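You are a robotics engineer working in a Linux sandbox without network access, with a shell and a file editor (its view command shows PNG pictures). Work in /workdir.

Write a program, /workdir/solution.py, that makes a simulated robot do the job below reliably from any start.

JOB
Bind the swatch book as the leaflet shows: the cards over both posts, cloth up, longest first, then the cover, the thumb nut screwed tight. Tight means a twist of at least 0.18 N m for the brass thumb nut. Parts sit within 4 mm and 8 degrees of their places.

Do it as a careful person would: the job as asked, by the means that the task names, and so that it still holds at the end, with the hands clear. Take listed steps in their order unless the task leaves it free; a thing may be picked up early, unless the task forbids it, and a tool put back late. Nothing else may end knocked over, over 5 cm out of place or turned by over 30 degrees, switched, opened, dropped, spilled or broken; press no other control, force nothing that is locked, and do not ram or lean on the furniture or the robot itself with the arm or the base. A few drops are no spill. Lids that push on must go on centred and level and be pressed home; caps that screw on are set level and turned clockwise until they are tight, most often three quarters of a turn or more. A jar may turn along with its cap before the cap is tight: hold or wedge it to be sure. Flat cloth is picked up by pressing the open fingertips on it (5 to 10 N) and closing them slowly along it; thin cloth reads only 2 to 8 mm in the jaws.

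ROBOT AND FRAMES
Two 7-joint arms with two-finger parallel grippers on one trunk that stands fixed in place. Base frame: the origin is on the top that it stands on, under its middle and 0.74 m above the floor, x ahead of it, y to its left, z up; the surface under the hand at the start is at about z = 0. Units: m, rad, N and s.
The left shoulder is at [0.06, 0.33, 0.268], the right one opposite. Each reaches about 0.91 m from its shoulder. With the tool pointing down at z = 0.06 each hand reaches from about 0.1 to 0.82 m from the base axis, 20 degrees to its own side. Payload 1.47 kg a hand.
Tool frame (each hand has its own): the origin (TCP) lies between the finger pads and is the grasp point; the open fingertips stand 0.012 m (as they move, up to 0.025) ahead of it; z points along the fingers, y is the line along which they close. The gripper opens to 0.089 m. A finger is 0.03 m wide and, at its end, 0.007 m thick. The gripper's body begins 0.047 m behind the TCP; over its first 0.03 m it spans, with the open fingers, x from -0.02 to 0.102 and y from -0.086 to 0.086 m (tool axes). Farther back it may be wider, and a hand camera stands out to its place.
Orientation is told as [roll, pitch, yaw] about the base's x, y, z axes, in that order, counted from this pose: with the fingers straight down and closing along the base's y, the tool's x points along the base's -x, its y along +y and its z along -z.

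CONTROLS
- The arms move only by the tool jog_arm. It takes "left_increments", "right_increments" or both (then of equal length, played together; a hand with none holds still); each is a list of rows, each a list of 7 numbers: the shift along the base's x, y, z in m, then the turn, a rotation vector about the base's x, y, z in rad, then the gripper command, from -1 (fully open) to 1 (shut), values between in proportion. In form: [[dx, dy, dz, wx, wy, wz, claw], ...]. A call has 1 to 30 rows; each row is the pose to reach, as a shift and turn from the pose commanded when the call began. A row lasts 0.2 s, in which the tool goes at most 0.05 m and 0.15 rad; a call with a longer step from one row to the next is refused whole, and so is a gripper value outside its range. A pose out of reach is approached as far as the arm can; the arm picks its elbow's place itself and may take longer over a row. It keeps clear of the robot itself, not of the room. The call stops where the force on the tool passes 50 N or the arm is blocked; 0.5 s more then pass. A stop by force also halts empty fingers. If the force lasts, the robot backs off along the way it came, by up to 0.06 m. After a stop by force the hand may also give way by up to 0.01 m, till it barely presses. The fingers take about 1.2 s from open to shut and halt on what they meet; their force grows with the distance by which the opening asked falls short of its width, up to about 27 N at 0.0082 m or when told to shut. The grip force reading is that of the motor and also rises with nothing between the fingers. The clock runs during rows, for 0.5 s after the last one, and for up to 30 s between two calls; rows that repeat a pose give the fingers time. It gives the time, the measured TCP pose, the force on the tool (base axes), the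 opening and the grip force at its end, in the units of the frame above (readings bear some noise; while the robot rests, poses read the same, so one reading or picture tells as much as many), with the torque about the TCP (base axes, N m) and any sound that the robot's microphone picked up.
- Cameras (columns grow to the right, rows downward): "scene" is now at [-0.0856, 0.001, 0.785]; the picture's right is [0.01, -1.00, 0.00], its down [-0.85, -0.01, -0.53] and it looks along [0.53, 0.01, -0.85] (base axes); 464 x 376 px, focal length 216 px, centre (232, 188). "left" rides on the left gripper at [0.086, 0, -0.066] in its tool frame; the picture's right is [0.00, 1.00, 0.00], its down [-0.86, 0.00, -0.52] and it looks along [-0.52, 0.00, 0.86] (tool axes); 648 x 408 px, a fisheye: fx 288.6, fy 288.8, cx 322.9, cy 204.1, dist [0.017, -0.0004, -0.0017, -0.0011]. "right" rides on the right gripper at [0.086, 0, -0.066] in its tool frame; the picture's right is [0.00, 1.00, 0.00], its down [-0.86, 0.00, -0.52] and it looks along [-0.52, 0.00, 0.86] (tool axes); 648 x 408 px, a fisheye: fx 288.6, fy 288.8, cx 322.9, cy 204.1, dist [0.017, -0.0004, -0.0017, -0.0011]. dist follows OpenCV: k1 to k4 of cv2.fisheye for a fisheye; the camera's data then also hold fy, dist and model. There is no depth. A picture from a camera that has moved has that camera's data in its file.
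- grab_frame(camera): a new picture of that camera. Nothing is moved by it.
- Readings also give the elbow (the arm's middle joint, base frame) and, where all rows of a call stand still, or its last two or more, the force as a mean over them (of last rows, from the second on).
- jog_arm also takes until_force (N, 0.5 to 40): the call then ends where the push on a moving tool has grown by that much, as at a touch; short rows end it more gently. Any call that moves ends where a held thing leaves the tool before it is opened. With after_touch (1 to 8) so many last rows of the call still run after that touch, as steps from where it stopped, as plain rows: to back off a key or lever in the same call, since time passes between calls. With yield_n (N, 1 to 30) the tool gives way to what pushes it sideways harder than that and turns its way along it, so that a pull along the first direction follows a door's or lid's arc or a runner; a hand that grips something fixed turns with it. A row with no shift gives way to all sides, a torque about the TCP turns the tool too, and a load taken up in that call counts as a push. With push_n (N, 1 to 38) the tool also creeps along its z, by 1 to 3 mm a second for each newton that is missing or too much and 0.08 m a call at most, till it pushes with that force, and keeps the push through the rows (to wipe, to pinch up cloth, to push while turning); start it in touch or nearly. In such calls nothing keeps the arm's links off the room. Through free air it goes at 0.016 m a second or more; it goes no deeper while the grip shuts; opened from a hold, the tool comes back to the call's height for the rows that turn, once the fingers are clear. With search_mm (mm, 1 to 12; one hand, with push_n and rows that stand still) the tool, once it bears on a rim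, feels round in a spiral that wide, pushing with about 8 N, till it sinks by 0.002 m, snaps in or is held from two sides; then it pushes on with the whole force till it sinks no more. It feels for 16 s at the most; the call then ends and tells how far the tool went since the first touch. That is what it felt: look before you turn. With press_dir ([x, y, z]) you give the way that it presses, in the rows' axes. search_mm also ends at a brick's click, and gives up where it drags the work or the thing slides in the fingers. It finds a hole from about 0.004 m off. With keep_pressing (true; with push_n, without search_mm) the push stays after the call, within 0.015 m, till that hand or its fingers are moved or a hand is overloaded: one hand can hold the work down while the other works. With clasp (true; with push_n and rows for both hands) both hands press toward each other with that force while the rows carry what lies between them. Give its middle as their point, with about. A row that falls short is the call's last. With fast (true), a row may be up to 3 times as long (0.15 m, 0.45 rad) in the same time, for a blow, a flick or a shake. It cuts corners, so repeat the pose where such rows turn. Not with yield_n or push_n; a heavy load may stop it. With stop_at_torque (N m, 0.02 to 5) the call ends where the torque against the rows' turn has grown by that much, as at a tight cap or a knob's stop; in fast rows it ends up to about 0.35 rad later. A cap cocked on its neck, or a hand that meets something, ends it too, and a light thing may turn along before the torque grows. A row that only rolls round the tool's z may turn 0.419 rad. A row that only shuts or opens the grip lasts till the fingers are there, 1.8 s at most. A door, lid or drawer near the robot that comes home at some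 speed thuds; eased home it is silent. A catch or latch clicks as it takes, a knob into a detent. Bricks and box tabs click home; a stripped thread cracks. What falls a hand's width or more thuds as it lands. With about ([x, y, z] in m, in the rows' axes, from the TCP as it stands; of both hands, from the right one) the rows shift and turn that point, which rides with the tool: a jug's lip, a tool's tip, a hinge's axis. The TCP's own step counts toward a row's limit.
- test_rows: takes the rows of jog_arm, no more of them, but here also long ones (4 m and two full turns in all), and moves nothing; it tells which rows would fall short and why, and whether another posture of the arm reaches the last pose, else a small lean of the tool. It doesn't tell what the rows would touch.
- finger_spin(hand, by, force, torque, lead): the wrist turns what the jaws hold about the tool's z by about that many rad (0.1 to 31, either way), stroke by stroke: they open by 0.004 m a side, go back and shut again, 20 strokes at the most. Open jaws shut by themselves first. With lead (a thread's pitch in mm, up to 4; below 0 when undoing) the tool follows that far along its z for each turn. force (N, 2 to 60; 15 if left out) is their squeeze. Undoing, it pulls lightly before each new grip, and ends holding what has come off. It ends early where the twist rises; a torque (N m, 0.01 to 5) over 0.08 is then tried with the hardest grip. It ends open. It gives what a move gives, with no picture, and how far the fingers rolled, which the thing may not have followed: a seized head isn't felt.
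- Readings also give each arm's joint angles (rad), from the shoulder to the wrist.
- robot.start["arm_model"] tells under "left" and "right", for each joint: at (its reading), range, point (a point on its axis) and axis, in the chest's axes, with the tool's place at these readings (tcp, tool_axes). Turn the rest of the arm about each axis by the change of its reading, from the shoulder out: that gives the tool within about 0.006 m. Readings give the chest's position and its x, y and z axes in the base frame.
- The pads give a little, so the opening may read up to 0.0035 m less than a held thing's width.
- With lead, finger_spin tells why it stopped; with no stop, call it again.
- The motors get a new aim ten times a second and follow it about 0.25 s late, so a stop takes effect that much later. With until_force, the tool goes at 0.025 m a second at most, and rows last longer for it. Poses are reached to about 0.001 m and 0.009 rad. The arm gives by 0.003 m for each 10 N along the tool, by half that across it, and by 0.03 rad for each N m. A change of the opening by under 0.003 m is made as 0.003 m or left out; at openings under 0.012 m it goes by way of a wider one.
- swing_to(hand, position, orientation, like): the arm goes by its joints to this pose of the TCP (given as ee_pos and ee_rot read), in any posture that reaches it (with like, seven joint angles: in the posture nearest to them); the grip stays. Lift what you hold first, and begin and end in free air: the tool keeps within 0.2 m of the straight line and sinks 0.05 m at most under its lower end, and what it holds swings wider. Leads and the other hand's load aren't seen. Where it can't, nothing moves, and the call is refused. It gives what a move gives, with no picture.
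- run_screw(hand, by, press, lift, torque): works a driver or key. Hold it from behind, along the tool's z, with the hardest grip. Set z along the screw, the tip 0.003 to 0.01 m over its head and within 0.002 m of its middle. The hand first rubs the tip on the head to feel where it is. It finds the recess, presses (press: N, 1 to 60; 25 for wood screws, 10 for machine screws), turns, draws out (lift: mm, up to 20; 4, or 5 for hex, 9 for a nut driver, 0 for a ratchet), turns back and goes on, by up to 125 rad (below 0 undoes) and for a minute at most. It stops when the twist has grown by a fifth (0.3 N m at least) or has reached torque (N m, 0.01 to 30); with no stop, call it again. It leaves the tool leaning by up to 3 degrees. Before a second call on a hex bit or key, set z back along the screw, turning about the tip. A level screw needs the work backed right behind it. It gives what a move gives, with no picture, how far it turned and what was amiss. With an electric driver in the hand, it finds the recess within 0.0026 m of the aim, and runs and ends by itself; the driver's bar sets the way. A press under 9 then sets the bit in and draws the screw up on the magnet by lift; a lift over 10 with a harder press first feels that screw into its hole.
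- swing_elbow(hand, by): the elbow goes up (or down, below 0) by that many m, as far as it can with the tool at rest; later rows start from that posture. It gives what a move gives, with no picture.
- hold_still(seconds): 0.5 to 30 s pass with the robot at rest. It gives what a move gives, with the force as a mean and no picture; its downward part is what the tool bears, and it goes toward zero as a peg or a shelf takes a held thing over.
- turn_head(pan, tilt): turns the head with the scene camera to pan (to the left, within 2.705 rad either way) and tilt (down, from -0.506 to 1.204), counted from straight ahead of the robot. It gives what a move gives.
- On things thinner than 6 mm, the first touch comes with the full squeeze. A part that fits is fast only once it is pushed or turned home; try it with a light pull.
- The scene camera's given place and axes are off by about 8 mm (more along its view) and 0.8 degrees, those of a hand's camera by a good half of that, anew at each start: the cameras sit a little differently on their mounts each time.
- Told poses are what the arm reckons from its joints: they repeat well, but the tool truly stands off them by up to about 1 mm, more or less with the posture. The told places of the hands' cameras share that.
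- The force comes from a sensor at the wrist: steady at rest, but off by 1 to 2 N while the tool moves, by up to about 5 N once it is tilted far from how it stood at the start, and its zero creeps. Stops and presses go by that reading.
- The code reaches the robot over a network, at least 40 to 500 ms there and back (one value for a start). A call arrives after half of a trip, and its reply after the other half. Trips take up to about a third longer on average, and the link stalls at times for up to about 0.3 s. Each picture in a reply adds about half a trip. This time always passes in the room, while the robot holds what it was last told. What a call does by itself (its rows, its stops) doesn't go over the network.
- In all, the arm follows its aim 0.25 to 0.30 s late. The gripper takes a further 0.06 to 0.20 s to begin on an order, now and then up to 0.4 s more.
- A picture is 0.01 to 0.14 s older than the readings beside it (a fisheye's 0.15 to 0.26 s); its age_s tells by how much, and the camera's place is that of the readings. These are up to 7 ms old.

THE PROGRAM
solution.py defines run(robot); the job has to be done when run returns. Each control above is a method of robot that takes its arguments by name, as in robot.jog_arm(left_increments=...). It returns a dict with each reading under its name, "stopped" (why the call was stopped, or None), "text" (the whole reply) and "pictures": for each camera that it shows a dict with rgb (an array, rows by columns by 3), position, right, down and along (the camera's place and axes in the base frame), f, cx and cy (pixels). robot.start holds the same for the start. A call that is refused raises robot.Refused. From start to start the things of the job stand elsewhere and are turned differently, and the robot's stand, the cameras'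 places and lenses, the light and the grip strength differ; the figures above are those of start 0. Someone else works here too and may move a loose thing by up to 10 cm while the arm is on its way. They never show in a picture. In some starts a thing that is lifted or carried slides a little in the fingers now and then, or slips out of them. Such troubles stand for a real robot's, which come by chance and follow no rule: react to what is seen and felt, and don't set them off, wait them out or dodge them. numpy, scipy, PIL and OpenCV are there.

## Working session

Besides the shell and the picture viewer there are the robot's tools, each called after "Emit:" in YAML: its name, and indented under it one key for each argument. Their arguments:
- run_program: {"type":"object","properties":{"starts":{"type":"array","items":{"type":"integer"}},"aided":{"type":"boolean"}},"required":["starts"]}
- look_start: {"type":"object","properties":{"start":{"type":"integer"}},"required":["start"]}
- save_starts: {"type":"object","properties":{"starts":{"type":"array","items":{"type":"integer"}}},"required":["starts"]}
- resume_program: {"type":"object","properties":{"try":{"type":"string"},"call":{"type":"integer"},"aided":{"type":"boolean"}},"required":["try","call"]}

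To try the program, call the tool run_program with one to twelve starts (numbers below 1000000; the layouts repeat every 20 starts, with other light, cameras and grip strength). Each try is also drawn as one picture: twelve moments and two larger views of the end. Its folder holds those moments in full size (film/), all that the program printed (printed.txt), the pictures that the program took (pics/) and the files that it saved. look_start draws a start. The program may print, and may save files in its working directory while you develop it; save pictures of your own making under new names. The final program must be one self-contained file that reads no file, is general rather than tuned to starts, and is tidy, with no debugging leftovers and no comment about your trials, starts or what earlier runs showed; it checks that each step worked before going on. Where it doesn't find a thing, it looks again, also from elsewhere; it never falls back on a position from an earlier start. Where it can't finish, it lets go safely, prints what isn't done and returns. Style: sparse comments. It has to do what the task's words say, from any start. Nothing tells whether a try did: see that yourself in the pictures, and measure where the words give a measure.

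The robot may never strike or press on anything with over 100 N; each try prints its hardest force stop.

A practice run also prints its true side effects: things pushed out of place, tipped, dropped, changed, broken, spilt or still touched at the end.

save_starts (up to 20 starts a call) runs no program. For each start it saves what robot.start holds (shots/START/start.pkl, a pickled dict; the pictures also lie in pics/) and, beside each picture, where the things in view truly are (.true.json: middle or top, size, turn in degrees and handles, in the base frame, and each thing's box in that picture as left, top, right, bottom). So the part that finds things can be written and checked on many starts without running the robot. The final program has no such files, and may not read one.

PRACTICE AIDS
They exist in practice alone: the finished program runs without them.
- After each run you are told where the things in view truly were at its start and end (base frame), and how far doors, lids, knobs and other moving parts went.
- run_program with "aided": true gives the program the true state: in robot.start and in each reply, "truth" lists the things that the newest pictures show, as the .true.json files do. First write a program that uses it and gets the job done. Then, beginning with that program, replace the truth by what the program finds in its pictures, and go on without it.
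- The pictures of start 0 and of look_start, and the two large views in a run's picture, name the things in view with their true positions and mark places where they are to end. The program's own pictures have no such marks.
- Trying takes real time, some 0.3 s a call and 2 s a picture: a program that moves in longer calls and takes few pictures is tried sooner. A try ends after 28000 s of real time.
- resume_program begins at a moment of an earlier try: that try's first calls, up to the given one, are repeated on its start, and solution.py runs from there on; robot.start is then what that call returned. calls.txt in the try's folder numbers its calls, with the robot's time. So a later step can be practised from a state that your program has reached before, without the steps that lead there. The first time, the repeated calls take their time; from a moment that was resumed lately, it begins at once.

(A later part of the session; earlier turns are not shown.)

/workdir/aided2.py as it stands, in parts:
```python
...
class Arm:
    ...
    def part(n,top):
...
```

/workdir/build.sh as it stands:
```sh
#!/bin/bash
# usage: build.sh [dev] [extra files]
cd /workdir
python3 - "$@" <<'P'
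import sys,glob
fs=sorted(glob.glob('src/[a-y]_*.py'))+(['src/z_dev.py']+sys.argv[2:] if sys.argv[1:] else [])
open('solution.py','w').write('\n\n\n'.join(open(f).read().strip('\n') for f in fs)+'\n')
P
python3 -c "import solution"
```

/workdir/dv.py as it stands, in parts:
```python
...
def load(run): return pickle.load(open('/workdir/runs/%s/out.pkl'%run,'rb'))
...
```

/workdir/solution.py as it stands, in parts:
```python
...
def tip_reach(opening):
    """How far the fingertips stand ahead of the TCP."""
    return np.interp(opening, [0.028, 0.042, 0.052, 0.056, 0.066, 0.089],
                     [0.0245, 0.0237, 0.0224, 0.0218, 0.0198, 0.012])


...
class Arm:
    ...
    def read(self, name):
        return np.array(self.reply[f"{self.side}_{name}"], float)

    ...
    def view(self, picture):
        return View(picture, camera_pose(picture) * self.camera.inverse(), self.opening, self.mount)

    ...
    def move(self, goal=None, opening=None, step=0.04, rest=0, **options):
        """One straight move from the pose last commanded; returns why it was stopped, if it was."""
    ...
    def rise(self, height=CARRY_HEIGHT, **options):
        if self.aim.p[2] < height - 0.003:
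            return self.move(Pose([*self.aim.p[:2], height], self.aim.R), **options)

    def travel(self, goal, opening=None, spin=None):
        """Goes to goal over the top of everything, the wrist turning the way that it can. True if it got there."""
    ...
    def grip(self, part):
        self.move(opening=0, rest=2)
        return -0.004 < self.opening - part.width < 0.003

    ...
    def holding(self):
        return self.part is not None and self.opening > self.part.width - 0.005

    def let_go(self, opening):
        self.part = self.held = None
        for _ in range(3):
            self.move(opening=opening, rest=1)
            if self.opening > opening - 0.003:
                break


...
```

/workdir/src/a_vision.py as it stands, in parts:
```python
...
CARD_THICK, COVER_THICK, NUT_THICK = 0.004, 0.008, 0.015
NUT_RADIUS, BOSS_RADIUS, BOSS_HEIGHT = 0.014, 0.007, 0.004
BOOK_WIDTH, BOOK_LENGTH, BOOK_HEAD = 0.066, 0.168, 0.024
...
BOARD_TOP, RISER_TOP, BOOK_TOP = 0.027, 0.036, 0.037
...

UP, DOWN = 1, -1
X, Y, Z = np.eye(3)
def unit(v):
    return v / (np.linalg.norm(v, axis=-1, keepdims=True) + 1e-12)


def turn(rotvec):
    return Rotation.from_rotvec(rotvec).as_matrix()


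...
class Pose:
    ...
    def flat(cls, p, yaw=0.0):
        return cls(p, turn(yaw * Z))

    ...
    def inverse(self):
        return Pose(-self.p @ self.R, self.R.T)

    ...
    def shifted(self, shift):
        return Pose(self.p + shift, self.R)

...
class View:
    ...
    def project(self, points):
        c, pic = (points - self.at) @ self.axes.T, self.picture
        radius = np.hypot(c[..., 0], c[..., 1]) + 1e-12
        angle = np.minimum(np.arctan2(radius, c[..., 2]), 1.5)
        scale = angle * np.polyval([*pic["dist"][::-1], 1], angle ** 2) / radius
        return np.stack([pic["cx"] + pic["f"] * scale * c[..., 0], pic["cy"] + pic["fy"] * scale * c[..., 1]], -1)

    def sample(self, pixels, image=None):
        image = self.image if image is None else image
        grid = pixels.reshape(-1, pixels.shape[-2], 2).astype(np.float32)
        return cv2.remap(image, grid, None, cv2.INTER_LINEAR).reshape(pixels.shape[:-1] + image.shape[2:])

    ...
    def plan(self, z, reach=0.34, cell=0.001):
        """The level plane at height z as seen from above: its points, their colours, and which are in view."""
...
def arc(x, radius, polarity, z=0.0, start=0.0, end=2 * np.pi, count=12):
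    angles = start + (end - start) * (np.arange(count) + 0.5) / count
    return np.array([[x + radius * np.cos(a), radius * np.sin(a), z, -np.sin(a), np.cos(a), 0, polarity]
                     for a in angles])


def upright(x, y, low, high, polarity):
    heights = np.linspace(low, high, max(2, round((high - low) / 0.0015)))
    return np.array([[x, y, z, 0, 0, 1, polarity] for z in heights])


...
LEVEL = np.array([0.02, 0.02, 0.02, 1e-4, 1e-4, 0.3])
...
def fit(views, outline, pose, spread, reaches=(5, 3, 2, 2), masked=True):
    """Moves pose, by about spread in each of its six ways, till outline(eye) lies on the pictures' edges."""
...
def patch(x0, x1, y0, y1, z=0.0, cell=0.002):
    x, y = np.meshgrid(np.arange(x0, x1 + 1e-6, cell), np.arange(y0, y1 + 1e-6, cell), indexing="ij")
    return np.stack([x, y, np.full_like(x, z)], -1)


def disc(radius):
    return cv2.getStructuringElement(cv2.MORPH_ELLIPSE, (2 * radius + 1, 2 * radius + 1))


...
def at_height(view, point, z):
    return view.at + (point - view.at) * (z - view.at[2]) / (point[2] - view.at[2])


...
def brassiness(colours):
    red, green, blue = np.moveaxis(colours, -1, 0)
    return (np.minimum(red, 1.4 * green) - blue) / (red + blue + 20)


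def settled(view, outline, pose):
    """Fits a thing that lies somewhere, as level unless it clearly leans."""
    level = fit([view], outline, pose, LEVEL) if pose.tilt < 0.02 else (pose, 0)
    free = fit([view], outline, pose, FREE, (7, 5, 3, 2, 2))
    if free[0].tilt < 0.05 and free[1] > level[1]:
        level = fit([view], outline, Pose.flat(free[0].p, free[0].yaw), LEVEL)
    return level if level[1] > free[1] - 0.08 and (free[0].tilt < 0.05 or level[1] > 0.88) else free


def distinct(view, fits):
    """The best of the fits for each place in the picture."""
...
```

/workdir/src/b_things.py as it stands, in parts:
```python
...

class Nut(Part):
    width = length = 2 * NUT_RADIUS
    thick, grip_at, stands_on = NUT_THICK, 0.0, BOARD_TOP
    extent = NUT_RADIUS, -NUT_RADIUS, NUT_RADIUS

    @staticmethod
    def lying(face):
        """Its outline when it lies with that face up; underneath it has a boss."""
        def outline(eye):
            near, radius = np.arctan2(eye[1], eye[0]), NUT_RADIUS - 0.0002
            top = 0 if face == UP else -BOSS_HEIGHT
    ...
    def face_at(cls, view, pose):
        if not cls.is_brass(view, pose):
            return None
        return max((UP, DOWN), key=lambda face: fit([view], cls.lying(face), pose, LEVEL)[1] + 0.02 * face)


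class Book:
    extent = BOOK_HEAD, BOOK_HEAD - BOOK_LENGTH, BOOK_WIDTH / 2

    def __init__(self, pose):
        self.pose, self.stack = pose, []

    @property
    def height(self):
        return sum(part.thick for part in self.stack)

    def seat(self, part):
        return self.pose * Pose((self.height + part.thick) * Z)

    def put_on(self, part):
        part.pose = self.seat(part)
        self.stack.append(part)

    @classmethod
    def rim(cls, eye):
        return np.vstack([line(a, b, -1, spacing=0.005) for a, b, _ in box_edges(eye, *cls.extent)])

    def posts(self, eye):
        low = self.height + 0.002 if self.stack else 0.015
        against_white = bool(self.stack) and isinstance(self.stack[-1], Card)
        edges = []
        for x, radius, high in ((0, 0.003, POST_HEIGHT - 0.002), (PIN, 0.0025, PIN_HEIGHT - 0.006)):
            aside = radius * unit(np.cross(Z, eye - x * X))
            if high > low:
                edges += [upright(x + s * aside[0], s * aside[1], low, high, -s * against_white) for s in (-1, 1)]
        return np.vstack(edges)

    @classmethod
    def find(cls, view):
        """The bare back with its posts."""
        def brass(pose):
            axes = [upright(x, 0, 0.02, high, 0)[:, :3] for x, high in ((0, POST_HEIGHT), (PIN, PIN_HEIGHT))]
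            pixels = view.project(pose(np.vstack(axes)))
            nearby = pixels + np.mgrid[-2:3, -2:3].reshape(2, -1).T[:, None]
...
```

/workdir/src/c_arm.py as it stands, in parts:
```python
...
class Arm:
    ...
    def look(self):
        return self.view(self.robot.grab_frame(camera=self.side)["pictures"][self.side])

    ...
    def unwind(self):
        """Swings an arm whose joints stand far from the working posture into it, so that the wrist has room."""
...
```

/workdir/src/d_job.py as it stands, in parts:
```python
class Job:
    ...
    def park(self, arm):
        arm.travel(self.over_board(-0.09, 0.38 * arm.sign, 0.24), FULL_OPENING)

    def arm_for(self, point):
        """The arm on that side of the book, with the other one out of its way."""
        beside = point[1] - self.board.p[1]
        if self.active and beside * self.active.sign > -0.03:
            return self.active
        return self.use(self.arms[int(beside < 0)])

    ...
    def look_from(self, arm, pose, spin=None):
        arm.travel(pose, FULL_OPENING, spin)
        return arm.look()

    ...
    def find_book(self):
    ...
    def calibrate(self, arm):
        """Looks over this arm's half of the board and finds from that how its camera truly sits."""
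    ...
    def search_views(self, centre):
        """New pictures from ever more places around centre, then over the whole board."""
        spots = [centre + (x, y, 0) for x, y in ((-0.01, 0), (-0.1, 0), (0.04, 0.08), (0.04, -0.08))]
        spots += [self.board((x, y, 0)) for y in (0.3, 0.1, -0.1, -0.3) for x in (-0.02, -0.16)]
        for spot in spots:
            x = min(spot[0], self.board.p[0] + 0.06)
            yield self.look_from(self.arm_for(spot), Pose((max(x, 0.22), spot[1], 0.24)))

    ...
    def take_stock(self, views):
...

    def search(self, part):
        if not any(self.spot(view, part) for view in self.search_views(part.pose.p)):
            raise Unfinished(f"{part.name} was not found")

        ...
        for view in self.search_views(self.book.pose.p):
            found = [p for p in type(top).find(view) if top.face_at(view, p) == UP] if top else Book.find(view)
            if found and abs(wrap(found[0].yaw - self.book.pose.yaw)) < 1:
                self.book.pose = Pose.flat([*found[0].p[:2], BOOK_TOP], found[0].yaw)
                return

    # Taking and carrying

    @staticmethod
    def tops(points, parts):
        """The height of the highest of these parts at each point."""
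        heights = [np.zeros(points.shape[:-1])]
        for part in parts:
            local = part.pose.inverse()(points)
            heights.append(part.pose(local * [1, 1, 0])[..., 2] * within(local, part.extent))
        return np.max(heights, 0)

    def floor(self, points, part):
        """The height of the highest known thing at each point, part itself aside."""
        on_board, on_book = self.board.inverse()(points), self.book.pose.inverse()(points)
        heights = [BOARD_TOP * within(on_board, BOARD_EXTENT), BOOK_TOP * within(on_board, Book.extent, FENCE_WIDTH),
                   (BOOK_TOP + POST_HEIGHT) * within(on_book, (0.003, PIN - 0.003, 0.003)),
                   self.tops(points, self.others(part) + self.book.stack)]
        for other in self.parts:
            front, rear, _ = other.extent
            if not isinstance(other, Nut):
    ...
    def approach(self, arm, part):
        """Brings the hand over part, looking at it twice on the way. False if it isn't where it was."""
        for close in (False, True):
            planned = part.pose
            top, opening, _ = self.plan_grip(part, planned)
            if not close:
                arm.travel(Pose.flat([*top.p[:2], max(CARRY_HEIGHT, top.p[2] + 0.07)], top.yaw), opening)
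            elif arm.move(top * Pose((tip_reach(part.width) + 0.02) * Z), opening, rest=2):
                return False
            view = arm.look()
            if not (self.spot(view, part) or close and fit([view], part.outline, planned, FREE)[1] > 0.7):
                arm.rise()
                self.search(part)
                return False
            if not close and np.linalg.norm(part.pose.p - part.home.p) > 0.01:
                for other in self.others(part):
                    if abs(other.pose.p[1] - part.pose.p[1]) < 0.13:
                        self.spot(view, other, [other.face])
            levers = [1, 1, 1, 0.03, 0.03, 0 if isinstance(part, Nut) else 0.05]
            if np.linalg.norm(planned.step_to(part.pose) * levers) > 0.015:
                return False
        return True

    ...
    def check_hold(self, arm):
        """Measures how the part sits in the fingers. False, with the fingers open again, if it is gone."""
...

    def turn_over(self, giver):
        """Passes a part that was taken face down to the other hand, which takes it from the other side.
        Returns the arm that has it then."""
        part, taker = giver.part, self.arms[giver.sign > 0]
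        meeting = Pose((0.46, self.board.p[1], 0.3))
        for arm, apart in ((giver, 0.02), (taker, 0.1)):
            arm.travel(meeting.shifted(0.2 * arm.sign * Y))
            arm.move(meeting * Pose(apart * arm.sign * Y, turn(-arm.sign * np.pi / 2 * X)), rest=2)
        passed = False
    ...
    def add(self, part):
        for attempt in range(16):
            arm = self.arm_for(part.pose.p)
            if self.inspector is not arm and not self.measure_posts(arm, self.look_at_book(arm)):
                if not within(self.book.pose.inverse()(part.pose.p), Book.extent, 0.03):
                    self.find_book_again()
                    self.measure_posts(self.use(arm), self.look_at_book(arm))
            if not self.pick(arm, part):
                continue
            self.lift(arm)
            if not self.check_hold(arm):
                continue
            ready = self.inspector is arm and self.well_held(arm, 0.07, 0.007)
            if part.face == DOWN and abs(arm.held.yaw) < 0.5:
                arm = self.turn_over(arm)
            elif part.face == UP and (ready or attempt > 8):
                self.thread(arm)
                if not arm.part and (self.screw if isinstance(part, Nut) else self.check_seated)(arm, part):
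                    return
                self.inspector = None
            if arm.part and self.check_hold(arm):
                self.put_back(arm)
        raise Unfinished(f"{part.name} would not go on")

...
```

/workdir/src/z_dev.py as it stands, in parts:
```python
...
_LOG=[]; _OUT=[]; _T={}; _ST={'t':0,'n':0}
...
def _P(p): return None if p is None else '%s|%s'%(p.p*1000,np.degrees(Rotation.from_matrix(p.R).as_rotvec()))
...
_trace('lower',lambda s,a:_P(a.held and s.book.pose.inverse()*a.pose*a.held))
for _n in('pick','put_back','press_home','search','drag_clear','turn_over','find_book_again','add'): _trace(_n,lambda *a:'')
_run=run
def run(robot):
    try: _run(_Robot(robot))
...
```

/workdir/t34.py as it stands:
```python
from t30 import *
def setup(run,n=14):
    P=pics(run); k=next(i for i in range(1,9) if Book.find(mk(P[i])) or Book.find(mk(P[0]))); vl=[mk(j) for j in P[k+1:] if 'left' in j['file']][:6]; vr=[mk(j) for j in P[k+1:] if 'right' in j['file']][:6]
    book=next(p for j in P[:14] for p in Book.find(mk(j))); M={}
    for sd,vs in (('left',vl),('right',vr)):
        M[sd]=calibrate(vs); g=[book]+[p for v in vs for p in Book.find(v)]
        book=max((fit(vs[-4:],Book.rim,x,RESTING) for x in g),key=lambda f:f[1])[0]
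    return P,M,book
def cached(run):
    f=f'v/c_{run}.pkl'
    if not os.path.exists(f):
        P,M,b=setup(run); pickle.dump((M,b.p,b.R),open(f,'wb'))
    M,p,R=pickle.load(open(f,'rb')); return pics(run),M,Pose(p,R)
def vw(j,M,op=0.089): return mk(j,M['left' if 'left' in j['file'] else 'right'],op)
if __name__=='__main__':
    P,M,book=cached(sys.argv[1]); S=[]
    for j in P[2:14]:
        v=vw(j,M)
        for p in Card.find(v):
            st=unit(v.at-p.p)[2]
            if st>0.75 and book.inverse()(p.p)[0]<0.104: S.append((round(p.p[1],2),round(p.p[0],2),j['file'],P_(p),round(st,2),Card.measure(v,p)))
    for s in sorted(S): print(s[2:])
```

View /workdir/v/m.png

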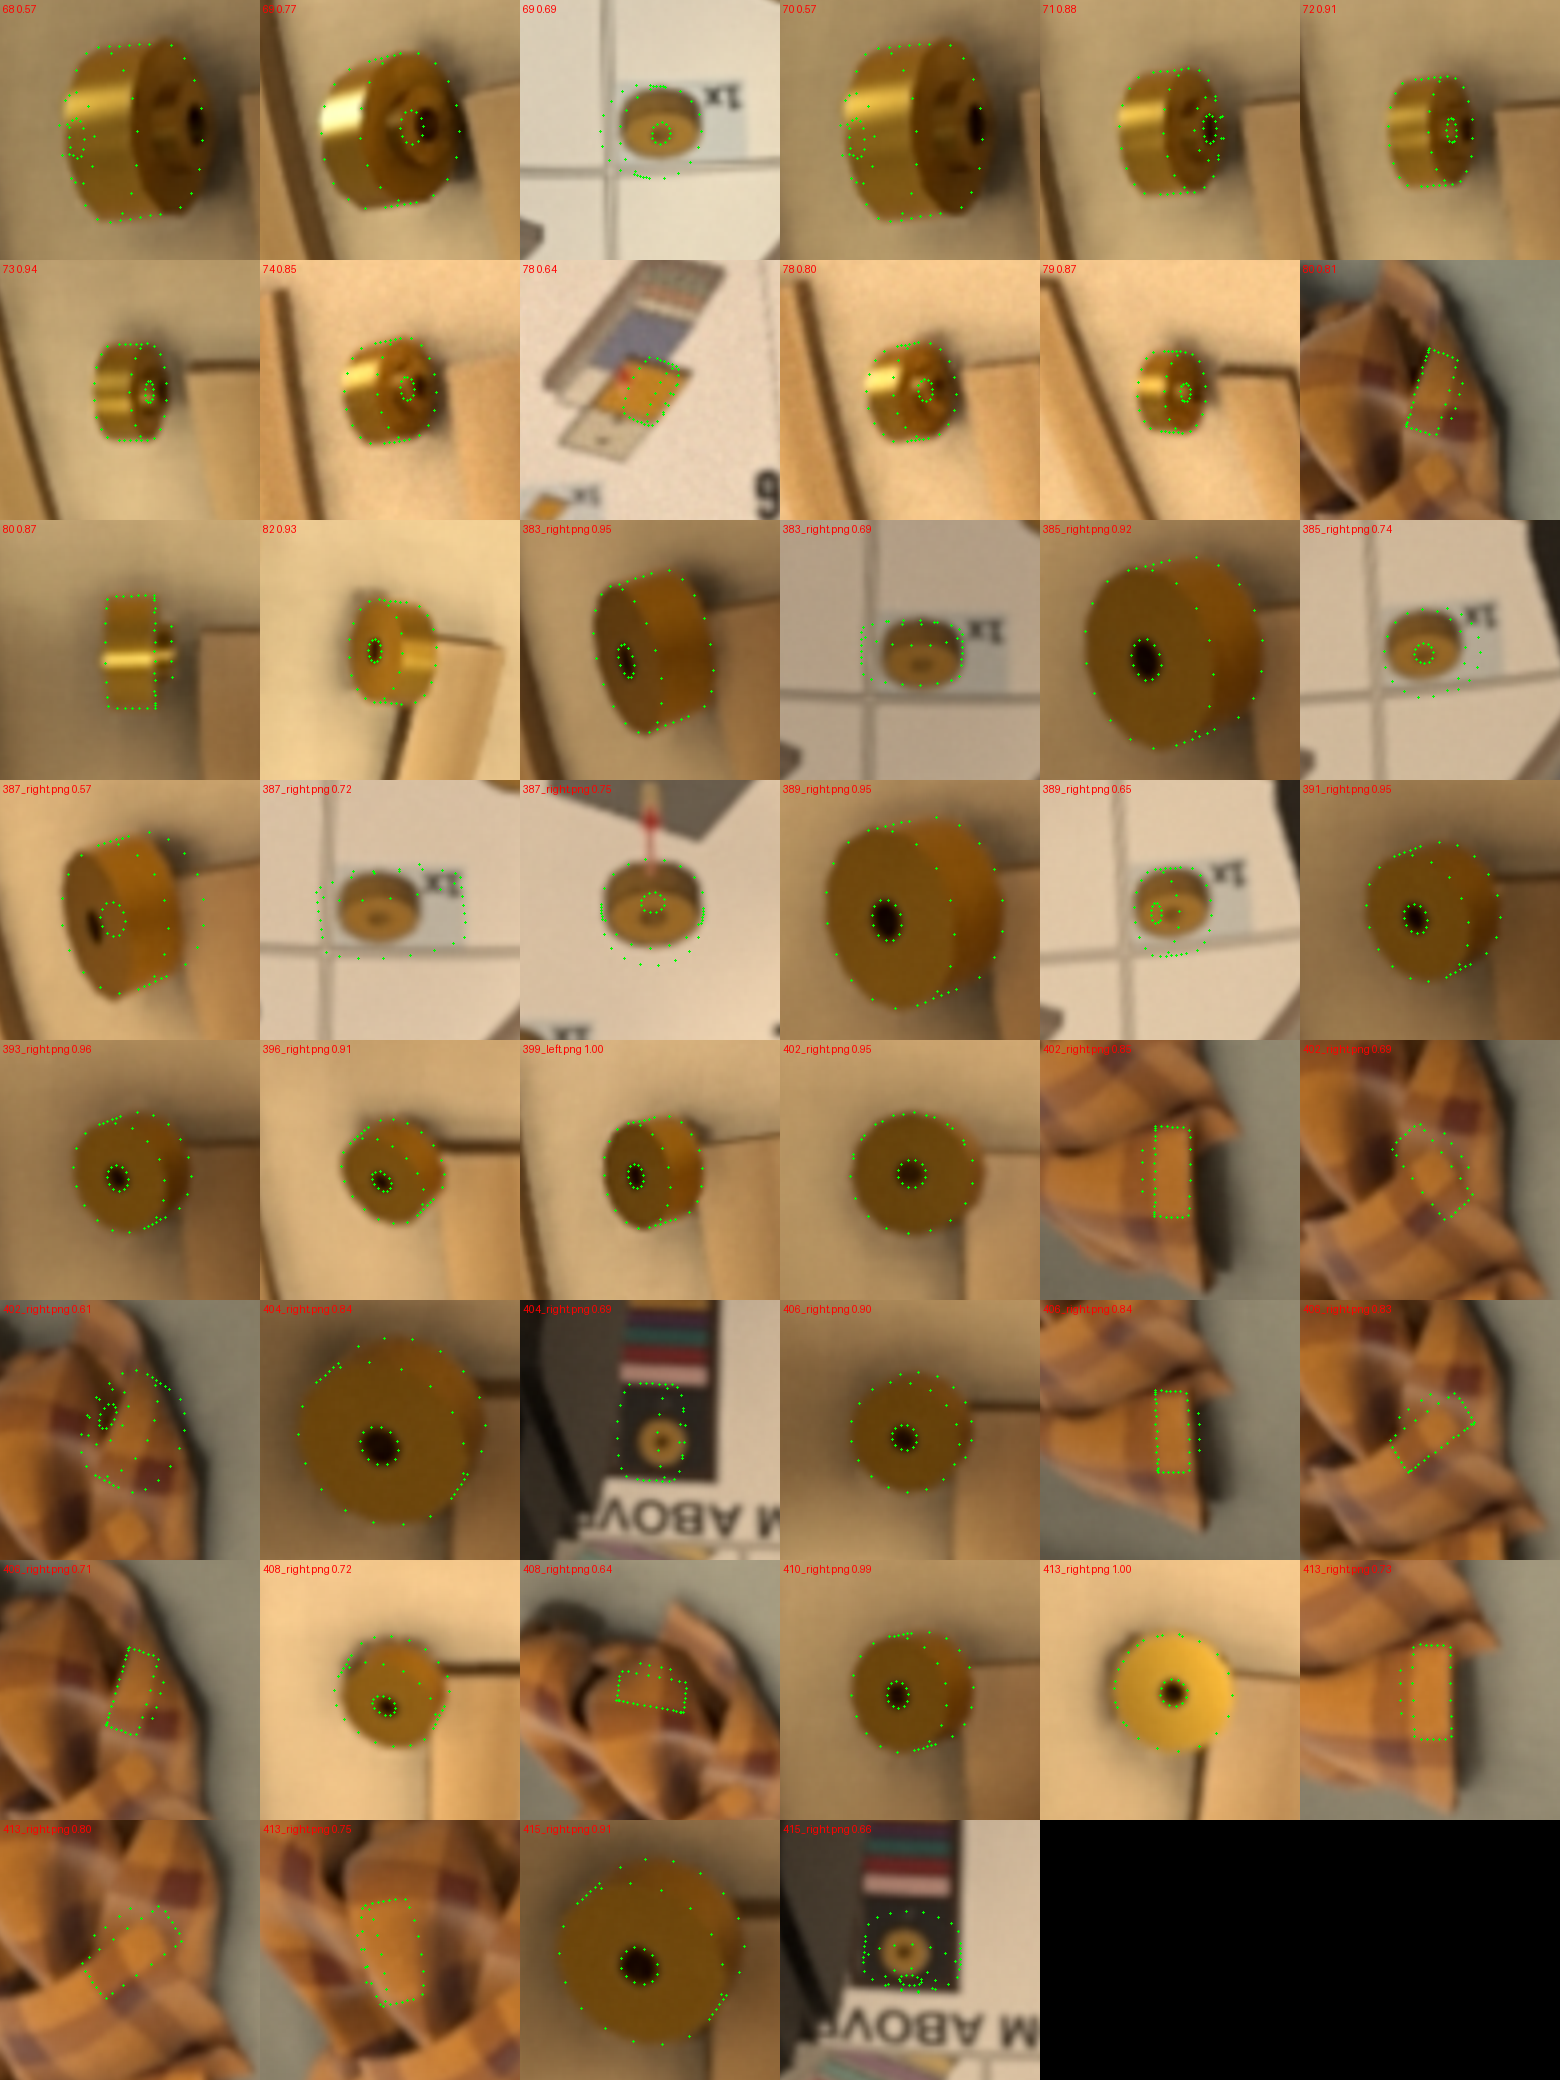

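```bash
cd /workdir && cp -r src src_028 && python3 - <<'E'
s=open('src/a_vision.py').read()
s=s.replace("UP, DOWN = 1, -1","UP, DOWN, ASKEW = 1, -1, 0")
s=s.replace("NUT_RADIUS, BOSS_RADIUS, BOSS_HEIGHT = 0.014, 0.007, 0.004","NUT_RADIUS, RIM_HEIGHT, BOSS_RADIUS, BOSS_HEIGHT = 0.014, 0.011, 0.007, 0.004")
s=s.replace('''def settled(view''','''def brass_patches(view, z):
    """The middles of brass-coloured patches of about the nut's size."""
    points, colours, valid = view.plan(z)
    brass, middles = brassiness(colours) * valid, []
    for level in (0.7, 0.6, 0.5, 0.42):
        mask = cv2.morphologyEx((brass > level).astype(np.uint8), cv2.MORPH_OPEN, disc(3))
        for contour in cv2.findContours(mask, cv2.RETR_EXTERNAL, cv2.CHAIN_APPROX_SIMPLE)[0]:
            (column, row), radius = cv2.minEnclosingCircle(contour)
            middle = points[round(row), round(column)]
            compact = 11 < radius < 30 and cv2.contourArea(contour) > 1.2 * radius ** 2
            if compact and all(np.linalg.norm(middle - other) > 0.005 for other in middles):
                middles.append(middle)
    return middles


def settled(view''')
open('src/a_vision.py','w').write(s)

s=open('src/b_things.py').read()
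s=s.replace('''class Nut(Part):
    width''','''class Nut(Part):
    """While it leans or stands on its rim its face is ASKEW, and its pose lies in its middle, z out of its top."""
    width''')
s=s.replace('''        return max((UP, DOWN), key=lambda face: fit([view], cls.lying(face), pose, LEVEL)[1] + 0.02 * face)
''','''        return max((UP, DOWN), key=lambda face: fit([view], cls.lying(face), pose, LEVEL)[1] + 0.02 * face)

    @staticmethod
    def solid(eye):
        """Its outline from any side, about its middle."""
        near, above = np.arctan2(eye[1], eye[0]), unit(eye)[2]
        radius, top, foot = NUT_RADIUS - 0.0005, RIM_HEIGHT / 2, RIM_HEIGHT / 2 - NUT_THICK

        def ring(r, z, whole):
            span = np.pi if whole else 1.4
            return arc(0, r, 0, z, near - span, near + span, round(400 * r * span))

        edges = [ring(radius, top, eye[2] > top), ring(radius, -top, eye[2] < -top)]
        if above < 0.15:
            edges.append(ring(BOSS_RADIUS, foot, above < -0.3))
        if abs(above) > 0.3:
            edges.append(arc(0, 0.0031, -np.sign(above), top if above > 0 else foot))
        if abs(above) < 0.9:
            edges += [upright(*radius * turn((near + a) * Z)[:2, 0], 0.002 - top, top - 0.002, 0) for a in (-1.5, 1.5)]
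        return np.vstack(edges)

    @classmethod
    def fit_askew(cls, views, middles):
        """The best fit in any attitude; its support is 0 unless it is brass inside and not outside."""
        spread = np.array([0.02, 0.02, 0.02, 0.4, 0.4, 1e-4])
        attitudes = [turn(2 * np.pi * k / count * Z) @ turn(lean * Y)
                     for lean, count in ((0, 1), (0.7, 5), (1.57, 10), (2.44, 5), (3.14, 1)) for k in range(count)]
        tries = [fit(views, cls.solid, Pose(middle, R), spread, (6, 3)) for middle in middles for R in attitudes]
        tries = [fit(views, cls.solid, pose * Pose(R=turn(over * X)), spread, (3, 2, 2))
                 for pose, _ in sorted(tries, key=lambda f: -f[1])[:4] for over in (0, np.pi)]
        pose, support = max(tries, key=lambda f: f[1])
        rim = pose(np.vstack([arc(0, NUT_RADIUS, 0, side * RIM_HEIGHT / 2)[:, :3] for side in (-1, 1)]))

        def stands_out(view):
            hull = cv2.convexHull(view.project(rim).astype(np.float32))[:, 0]
            inner, outer = (brassiness(view.sample(k * hull + (1 - k) * hull.mean(0))) for k in (0.7, 1.35))
            return np.percentile(inner, 25) > max(np.median(outer) + 0.16, 0.4)

        return pose, support * (any(map(stands_out, views)) and -0.01 < pose.p[2] < 0.12)

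    @classmethod
    def find_askew(cls, view):
        fits = [cls.fit_askew([view], [at_height(view, middle, z) for z in (0.03, 0.075)])
                for middle in brass_patches(view, BOARD_TOP + NUT_RADIUS)]
        return distinct(view, [f for f in fits if f[1] > 0.72])
''')
open('src/b_things.py','w').write(s)

s=open('src/d_job.py').read()
s=s.replace('''    def search(self, part):
        if not any(self.spot(view, part) for view in self.search_views(part.pose.p)):
''','''    @staticmethod
    def spot_askew(view, part):
        found = Nut.find_askew(view) if isinstance(part, Nut) else []
        if found:
            part.pose, part.face = found[0], ASKEW
        return bool(found)

    def search(self, part):
        if not any(self.spot(view, part) or self.spot_askew(view, part) for view in self.search_views(part.pose.p)):
''')
s=s.replace('''                arm.rise()
                self.search(part)
                return False
''','''                arm.rise()
                if not self.spot_askew(view, part):
                    self.search(part)
                return False
''')
s=s.replace('''    def turn_over(self, giver):''','''    def clear_spot(self, arm, part):
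        """The point on this arm's side of the board with the most bare wood around it."""
        points = self.board(patch(-0.2, 0.08, 0.06, 0.32, cell=0.004) * [1, arm.sign, 1])
        bare = np.pad(self.floor(points, part) == BOARD_TOP, 1).astype(np.uint8)
        room = cv2.distanceTransform(bare, cv2.DIST_L2, 3)[1:-1, 1:-1]
        return np.r_[points.reshape(-1, 3)[room.argmax(), :2], BOARD_TOP]

    def pick_askew(self, arm, nut):
        """Takes the nut across its rim, if possible with its top toward the hand's camera."""
        views = [self.look_from(arm, Pose(nut.pose.p + (0, y, 0.12))) for y in (-0.05, 0.05)]
        pose, support = Nut.fit_askew(views, [nut.pose.p])
        if support < 0.6:
            return False
        opening, reach, axis = nut.width + 0.016, tip_reach(nut.width), pose.R[:, 2]
        feet = np.vstack([patch(-0.016, 0.016, y, y + 0.014) for y in (0.015, -0.029)])
        plans = []
        for off in np.arange(24) * np.pi / 12:
            place = Pose.flat(pose.p, np.arctan2(-axis[1], -axis[0]) + off)
            depth = min(pose.p[2] - self.floor(place(feet), nut).max() - 0.002, 0.007)
            crooked = np.hypot(*axis[:2]) * abs(np.sin(off)) + 0.2 * (abs(axis[2]) < 0.6 and np.cos(off) < 0)
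            plans.append((min(depth, 0.003) - 0.01 * crooked - 0.0003 * abs(place.yaw), place, depth))
        for _, place, depth in sorted(plans, key=lambda plan: -plan[0])[:4]:
            if arm.travel(place.shifted(0.1 * Z), opening):
                arm.move(place.shifted((reach + 0.022) * Z), step=0.02, until_force=4)
                if arm.move(place.shifted((reach - depth) * Z), step=0.004, until_force=4):
                    arm.move(arm.aim.shifted(0.002 * Z))
                if arm.grip(nut):
                    arm.part, arm.held = nut, arm.pose.inverse() * pose
                    return True
                arm.let_go(opening)
                arm.rise()
                break
        return False

    def lay_flat(self, arm, nut):
        """Moves a nut that lies askew to a clear spot; one that stood on its rim is let go tipped past its balance."""
        if self.pick_askew(arm, nut):
            spot = self.clear_spot(arm, nut)
            on_rim = abs(arm.held.R[2, 2]) < 0.6
            goal = Pose(spot, turn(0.8 * on_rim * Y)) * Pose(-arm.held.p)
            arm.rise(step=0.02)
            arm.travel(goal.shifted(0.11 * Z))
            if arm.holding():
                arm.move(goal.shifted(0.028 * Z), step=0.02)
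                arm.move(goal.shifted(0.004 * Z), step=0.004, until_force=4)
            arm.let_go(nut.width + 0.018)
            arm.rise()
            nut.pose = nut.home = Pose(spot + nut.thick * Z)
        nut.pose, nut.face = Pose(nut.pose.p), UP

    def turn_over(self, giver):''')
s=s.replace('''            arm = self.arm_for(part.pose.p)
            if self.inspector is not arm and''','''            arm = self.arm_for(part.pose.p)
            if part.face == ASKEW:
                self.lay_flat(arm, part)
            if self.inspector is not arm and''')
open('src/d_job.py','w').write(s)
s=open('src/z_dev.py').read()
s=s.replace("'find_book_again','add')","'find_book_again','add','pick_askew','lay_flat')")
s=s.replace("_run=run\n","""_fa=Nut.fit_askew.__func__
def _fa2(c,v,m):
    r=_fa(c,v,m); _LOG.append('%d ## fit_askew %d views %s axis %s sup %.2f'%(_ST['n'],len(v),r[0].p*1000,r[0].R[:,2],r[1])); return r
Nut.fit_askew=classmethod(_fa2)
_run=run
""")
open('src/z_dev.py','w').write(s)
E
./build.sh; awk 'length>120' solution.py; cat > t44.py <<'E'
from t34 import *
d=load('020_start7'); P,M,book=cached('028_start94')
A=[(str(i),V(d[i])) for i in range(68,83)]; B=[(j['file'],vw(j,M)) for j in P if 383<=int(j['file'][:3])<=415]
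for n,v in A+B:
    t0=time.time(); print(n,[((p.p*1000).round(1),p.R[:,2]) for p in Nut.find_askew(v)],'%.1f'%(time.time()-t0))
for vs,c in (([A[0][1],A[1][1]],(.409,-.137,.034)),([A[3][1],A[12][1]],(.409,-.137,.034)),([B[1][1],B[9][1]],(.36,-.03,.03))):
    p,s=Nut.fit_askew(vs,[np.array(c)]); print(p.p*1000,p.R[:,2],s)
E
OMP_NUM_THREADS=1 python3 t44.py
```

```text
68 [(array([ 407.1, -134.2,   39.9]), array([-0.01, -1.  , -0.01]))] 0.7
69 [(array([ 406.8, -135. ,   39.8]), array([-0., -1., -0.])), (array([639. ,  97.1,  -4.6]), array([ 0.06, -0.1 ,  0.99])), (array([723. ,  62.7,  -2.1]), array([-0.04, -0.01,  1.  ]))] 2.4
70 [(array([ 407.2, -134.6,   39.5]), array([-0.01, -1.  , -0.  ]))] 1.2
71 [(array([ 407. , -135.1,   38.6]), array([-0.01, -1.  , -0.01]))] 0.6
72 [(array([ 406.9, -135.6,   37.7]), array([-0.01, -1.  ,  0.  ]))] 1.2
73 [(array([ 409.9, -137.4,   34.1]), array([ 0.  , -1.  , -0.02]))] 1.3
74 [(array([ 408.1, -137.5,   34.5]), array([-0.01, -1.  , -0.02]))] 1.3
75 [] 0.7
76 [] 0.6
77 [] 0.1
78 [(array([ 408.9, -137.5,   35. ]), array([ 0.02, -1.  , -0.02]))] 1.2
79 [(array([ 410. , -136.6,   35.9]), array([-0.14,  0.71, -0.7 ]))] 0.8
80 [(array([ 407.9, -135.8,   36. ]), array([-0.02, -1.  ,  0.07]))] 1.8
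81 [] 0.1
82 [(array([ 407.8, -133.9,   39.1]), array([-0.  , -1.  ,  0.02]))] 1.4
383_right.png [(array([684.9, 108.1,  -2.2]), array([-0.07,  0.03,  1.  ])), (array([359.6, -31.7,  34.6]), array([-0.03, -0.34,  0.94])), (array([593.6, 152.1,  -1.2]), array([ 0.04, -0.04,  1.  ]))] 2.2
385_right.png [(array([685.7, 161.8,  -2.6]), array([-0.06, -0.12,  0.99])), (array([359.2, -29.5,  36.7]), array([-0.04, -0.34,  0.94]))] 1.9
387_right.png [(array([359.5, -31.2,  35.2]), array([-0.03, -0.34,  0.94])), (array([679.2, 108.1,   1.2]), array([-0.06,  0.03,  1.  ])), (array([594.3, 152. ,  -1.6]), array([ 0.04, -0.03,  1.  ]))] 2.3
389_right.png [(array([359.3, -29.5,  36.5]), array([-0.04, -0.34,  0.94])), (array([685.1, 161.8,  -2.6]), array([-0.05, -0.14,  0.99]))] 2.3
391_right.png [(array([359.4, -29.3,  36.8]), array([-0.04, -0.34,  0.94]))] 0.8
393_right.png [(array([359.2, -29.4,  37.5]), array([-0.03, -0.35,  0.94]))] 0.8
396_right.png [(array([359.8, -30.3,  35.3]), array([-0.  , -0.35,  0.94]))] 1.0
399_left.png [(array([359.8, -29.9,  34.4]), array([-0.02, -0.34,  0.94]))] 1.0
402_right.png [(array([359.5, -29.5,  35.2]), array([-0.11, -0.33,  0.94]))] 2.8
404_right.png [(array([358.5, -29.1,  38.4]), array([-0.02, -0.36,  0.93]))] 1.7
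406_right.png [(array([359.5, -29.7,  35.7]), array([-0.04, -0.36,  0.93]))] 2.8
408_right.png [(array([346.1, -30.3,  53.1]), array([ 0.1 , -0.18,  0.98]))] 1.3
410_right.png [(array([359.3, -29.8,  35.5]), array([-0.06, -0.34,  0.94]))] 0.8
413_right.png [(array([359.5, -29.9,  36.1]), array([-0.14, -0.24,  0.96]))] 2.6
415_right.png [(array([359. , -29.2,  37.5]), array([-0.06, -0.37,  0.93]))] 1.9
[ 406.73 -133.65   41.06] [-0. -1.  0.] 0.9370737057814318
[ 406.9  -134.85   39.25] [-0.01 -1.    0.  ] 0.8656135531135531
[359.02 -29.2   37.28] [-0.03 -0.34  0.94] 0.9085068105919538
```

```bash
cd /workdir && python3 - <<'E'
s=open('src/b_things.py').read()
s=s.replace("and -0.01 < pose.p[2] < 0.12)","and 0.003 < pose.p[2] < 0.12)")
open('src/b_things.py','w').write(s)
s=open('src/d_job.py').read()
s=s.replace("part.pose, part.face = found[0], ASKEW","part.pose, part.face = min(found, key=lambda pose: np.linalg.norm(pose.p - part.pose.p)), ASKEW")
open('src/d_job.py','w').write(s)
E
cat > x6.py <<'E'
class _Ready(Exception): pass
_SC=[[(-0.12,-0.26,0.035,-1.57,1.5),(-0.12,-0.2,0.05,-1.0,1.2),(0.078,0.0,0.06,0,0.3)],
     [(-0.10,-0.25,0.035,-1.2,1.5),(-0.16,-0.048,0.035,0,0.0),(-0.12,-0.22,0.12,-1.57,1.0)],
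     [(-0.14,-0.25,0.035,-2.0,1.5),(0.10,-0.1,0.03,0,0.0),(-0.1,-0.035,0.06,0,0.0)],
     [(-0.12,-0.24,0.04,-1.57,1.55),(-0.13,-0.315,0.03,0,0.0),(-0.12,-0.2,0.1,-1.57,1.4)]]
def _exp(self):
    for arm in self.arms: arm.rise(0.28); arm.unwind()
    self.find_book()
    for arm in self.arms: self.park(arm)
    self.take_stock([view for arm in self.arms for view in self.calibrate(arm)])
    nut=self.parts[-1]; k=int(abs(self.robot.start['right_ee_pos'][0])*1e4)%4
    def thread(arm): raise _Ready
    self.thread=thread
    for sc in _SC[k]+[None]:
        try: self.add(nut)
        except _Ready: print('READY',_ST['t'],_ST['n'],_P(self.active.held))
        arm=self.active
        if sc is None: break
        x,y,h,yaw,pitch=sc
        if arm.sign>0: y,yaw=-y,-yaw
        goal=Pose([*self.board((x,y,0))[:2],BOARD_TOP+h],turn(yaw*Z)@turn(pitch*Y))*arm.held.inverse()
        ok=arm.travel(goal.shifted(0.1*Z)); arm.move(goal,step=0.02,rest=1,until_force=5)
        print('DROP',sc,ok,_P(arm.pose),_ST['n']); _LOG.append('!!!! DROP %s'%(sc,))
        arm.move(opening=0.04,rest=2); arm.move(arm.aim.shifted(0.1*Z)); arm.move(opening=0,rest=1)
        self.check_hold(arm); nut.pose=Pose(goal(np.array([0,0,-0.012])))
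        arm.look(); print('   lies',[(t['centre'],t.get('size')) for n,t in _T.items() if 'nut' in n])
Job.run=_exp
E
./build.sh dev x6.py; python3 - <<'E'
import pickle,glob
for f in sorted(glob.glob('/workdir/shots/*/start.pkl'),key=lambda f:int(f.split('/')[-2])):
    s=pickle.load(open(f,'rb')); print(f.split('/')[-2],int(abs(s['right_ee_pos'][0])*1e4)%4,end=' | ')
E
```

```text
0 3 | 1 0 | 2 0 | 3 2 | 4 2 | 5 3 | 6 0 | 7 2 | 8 2 | 9 1 | 10 1 | 11 0 | 12 3 | 13 0 | 14 0 | 15 1 | 16 2 | 17 3 | 18 3 | 19 2 | 34 0 | 39 3 | 54 1 | 74 3 | 
```

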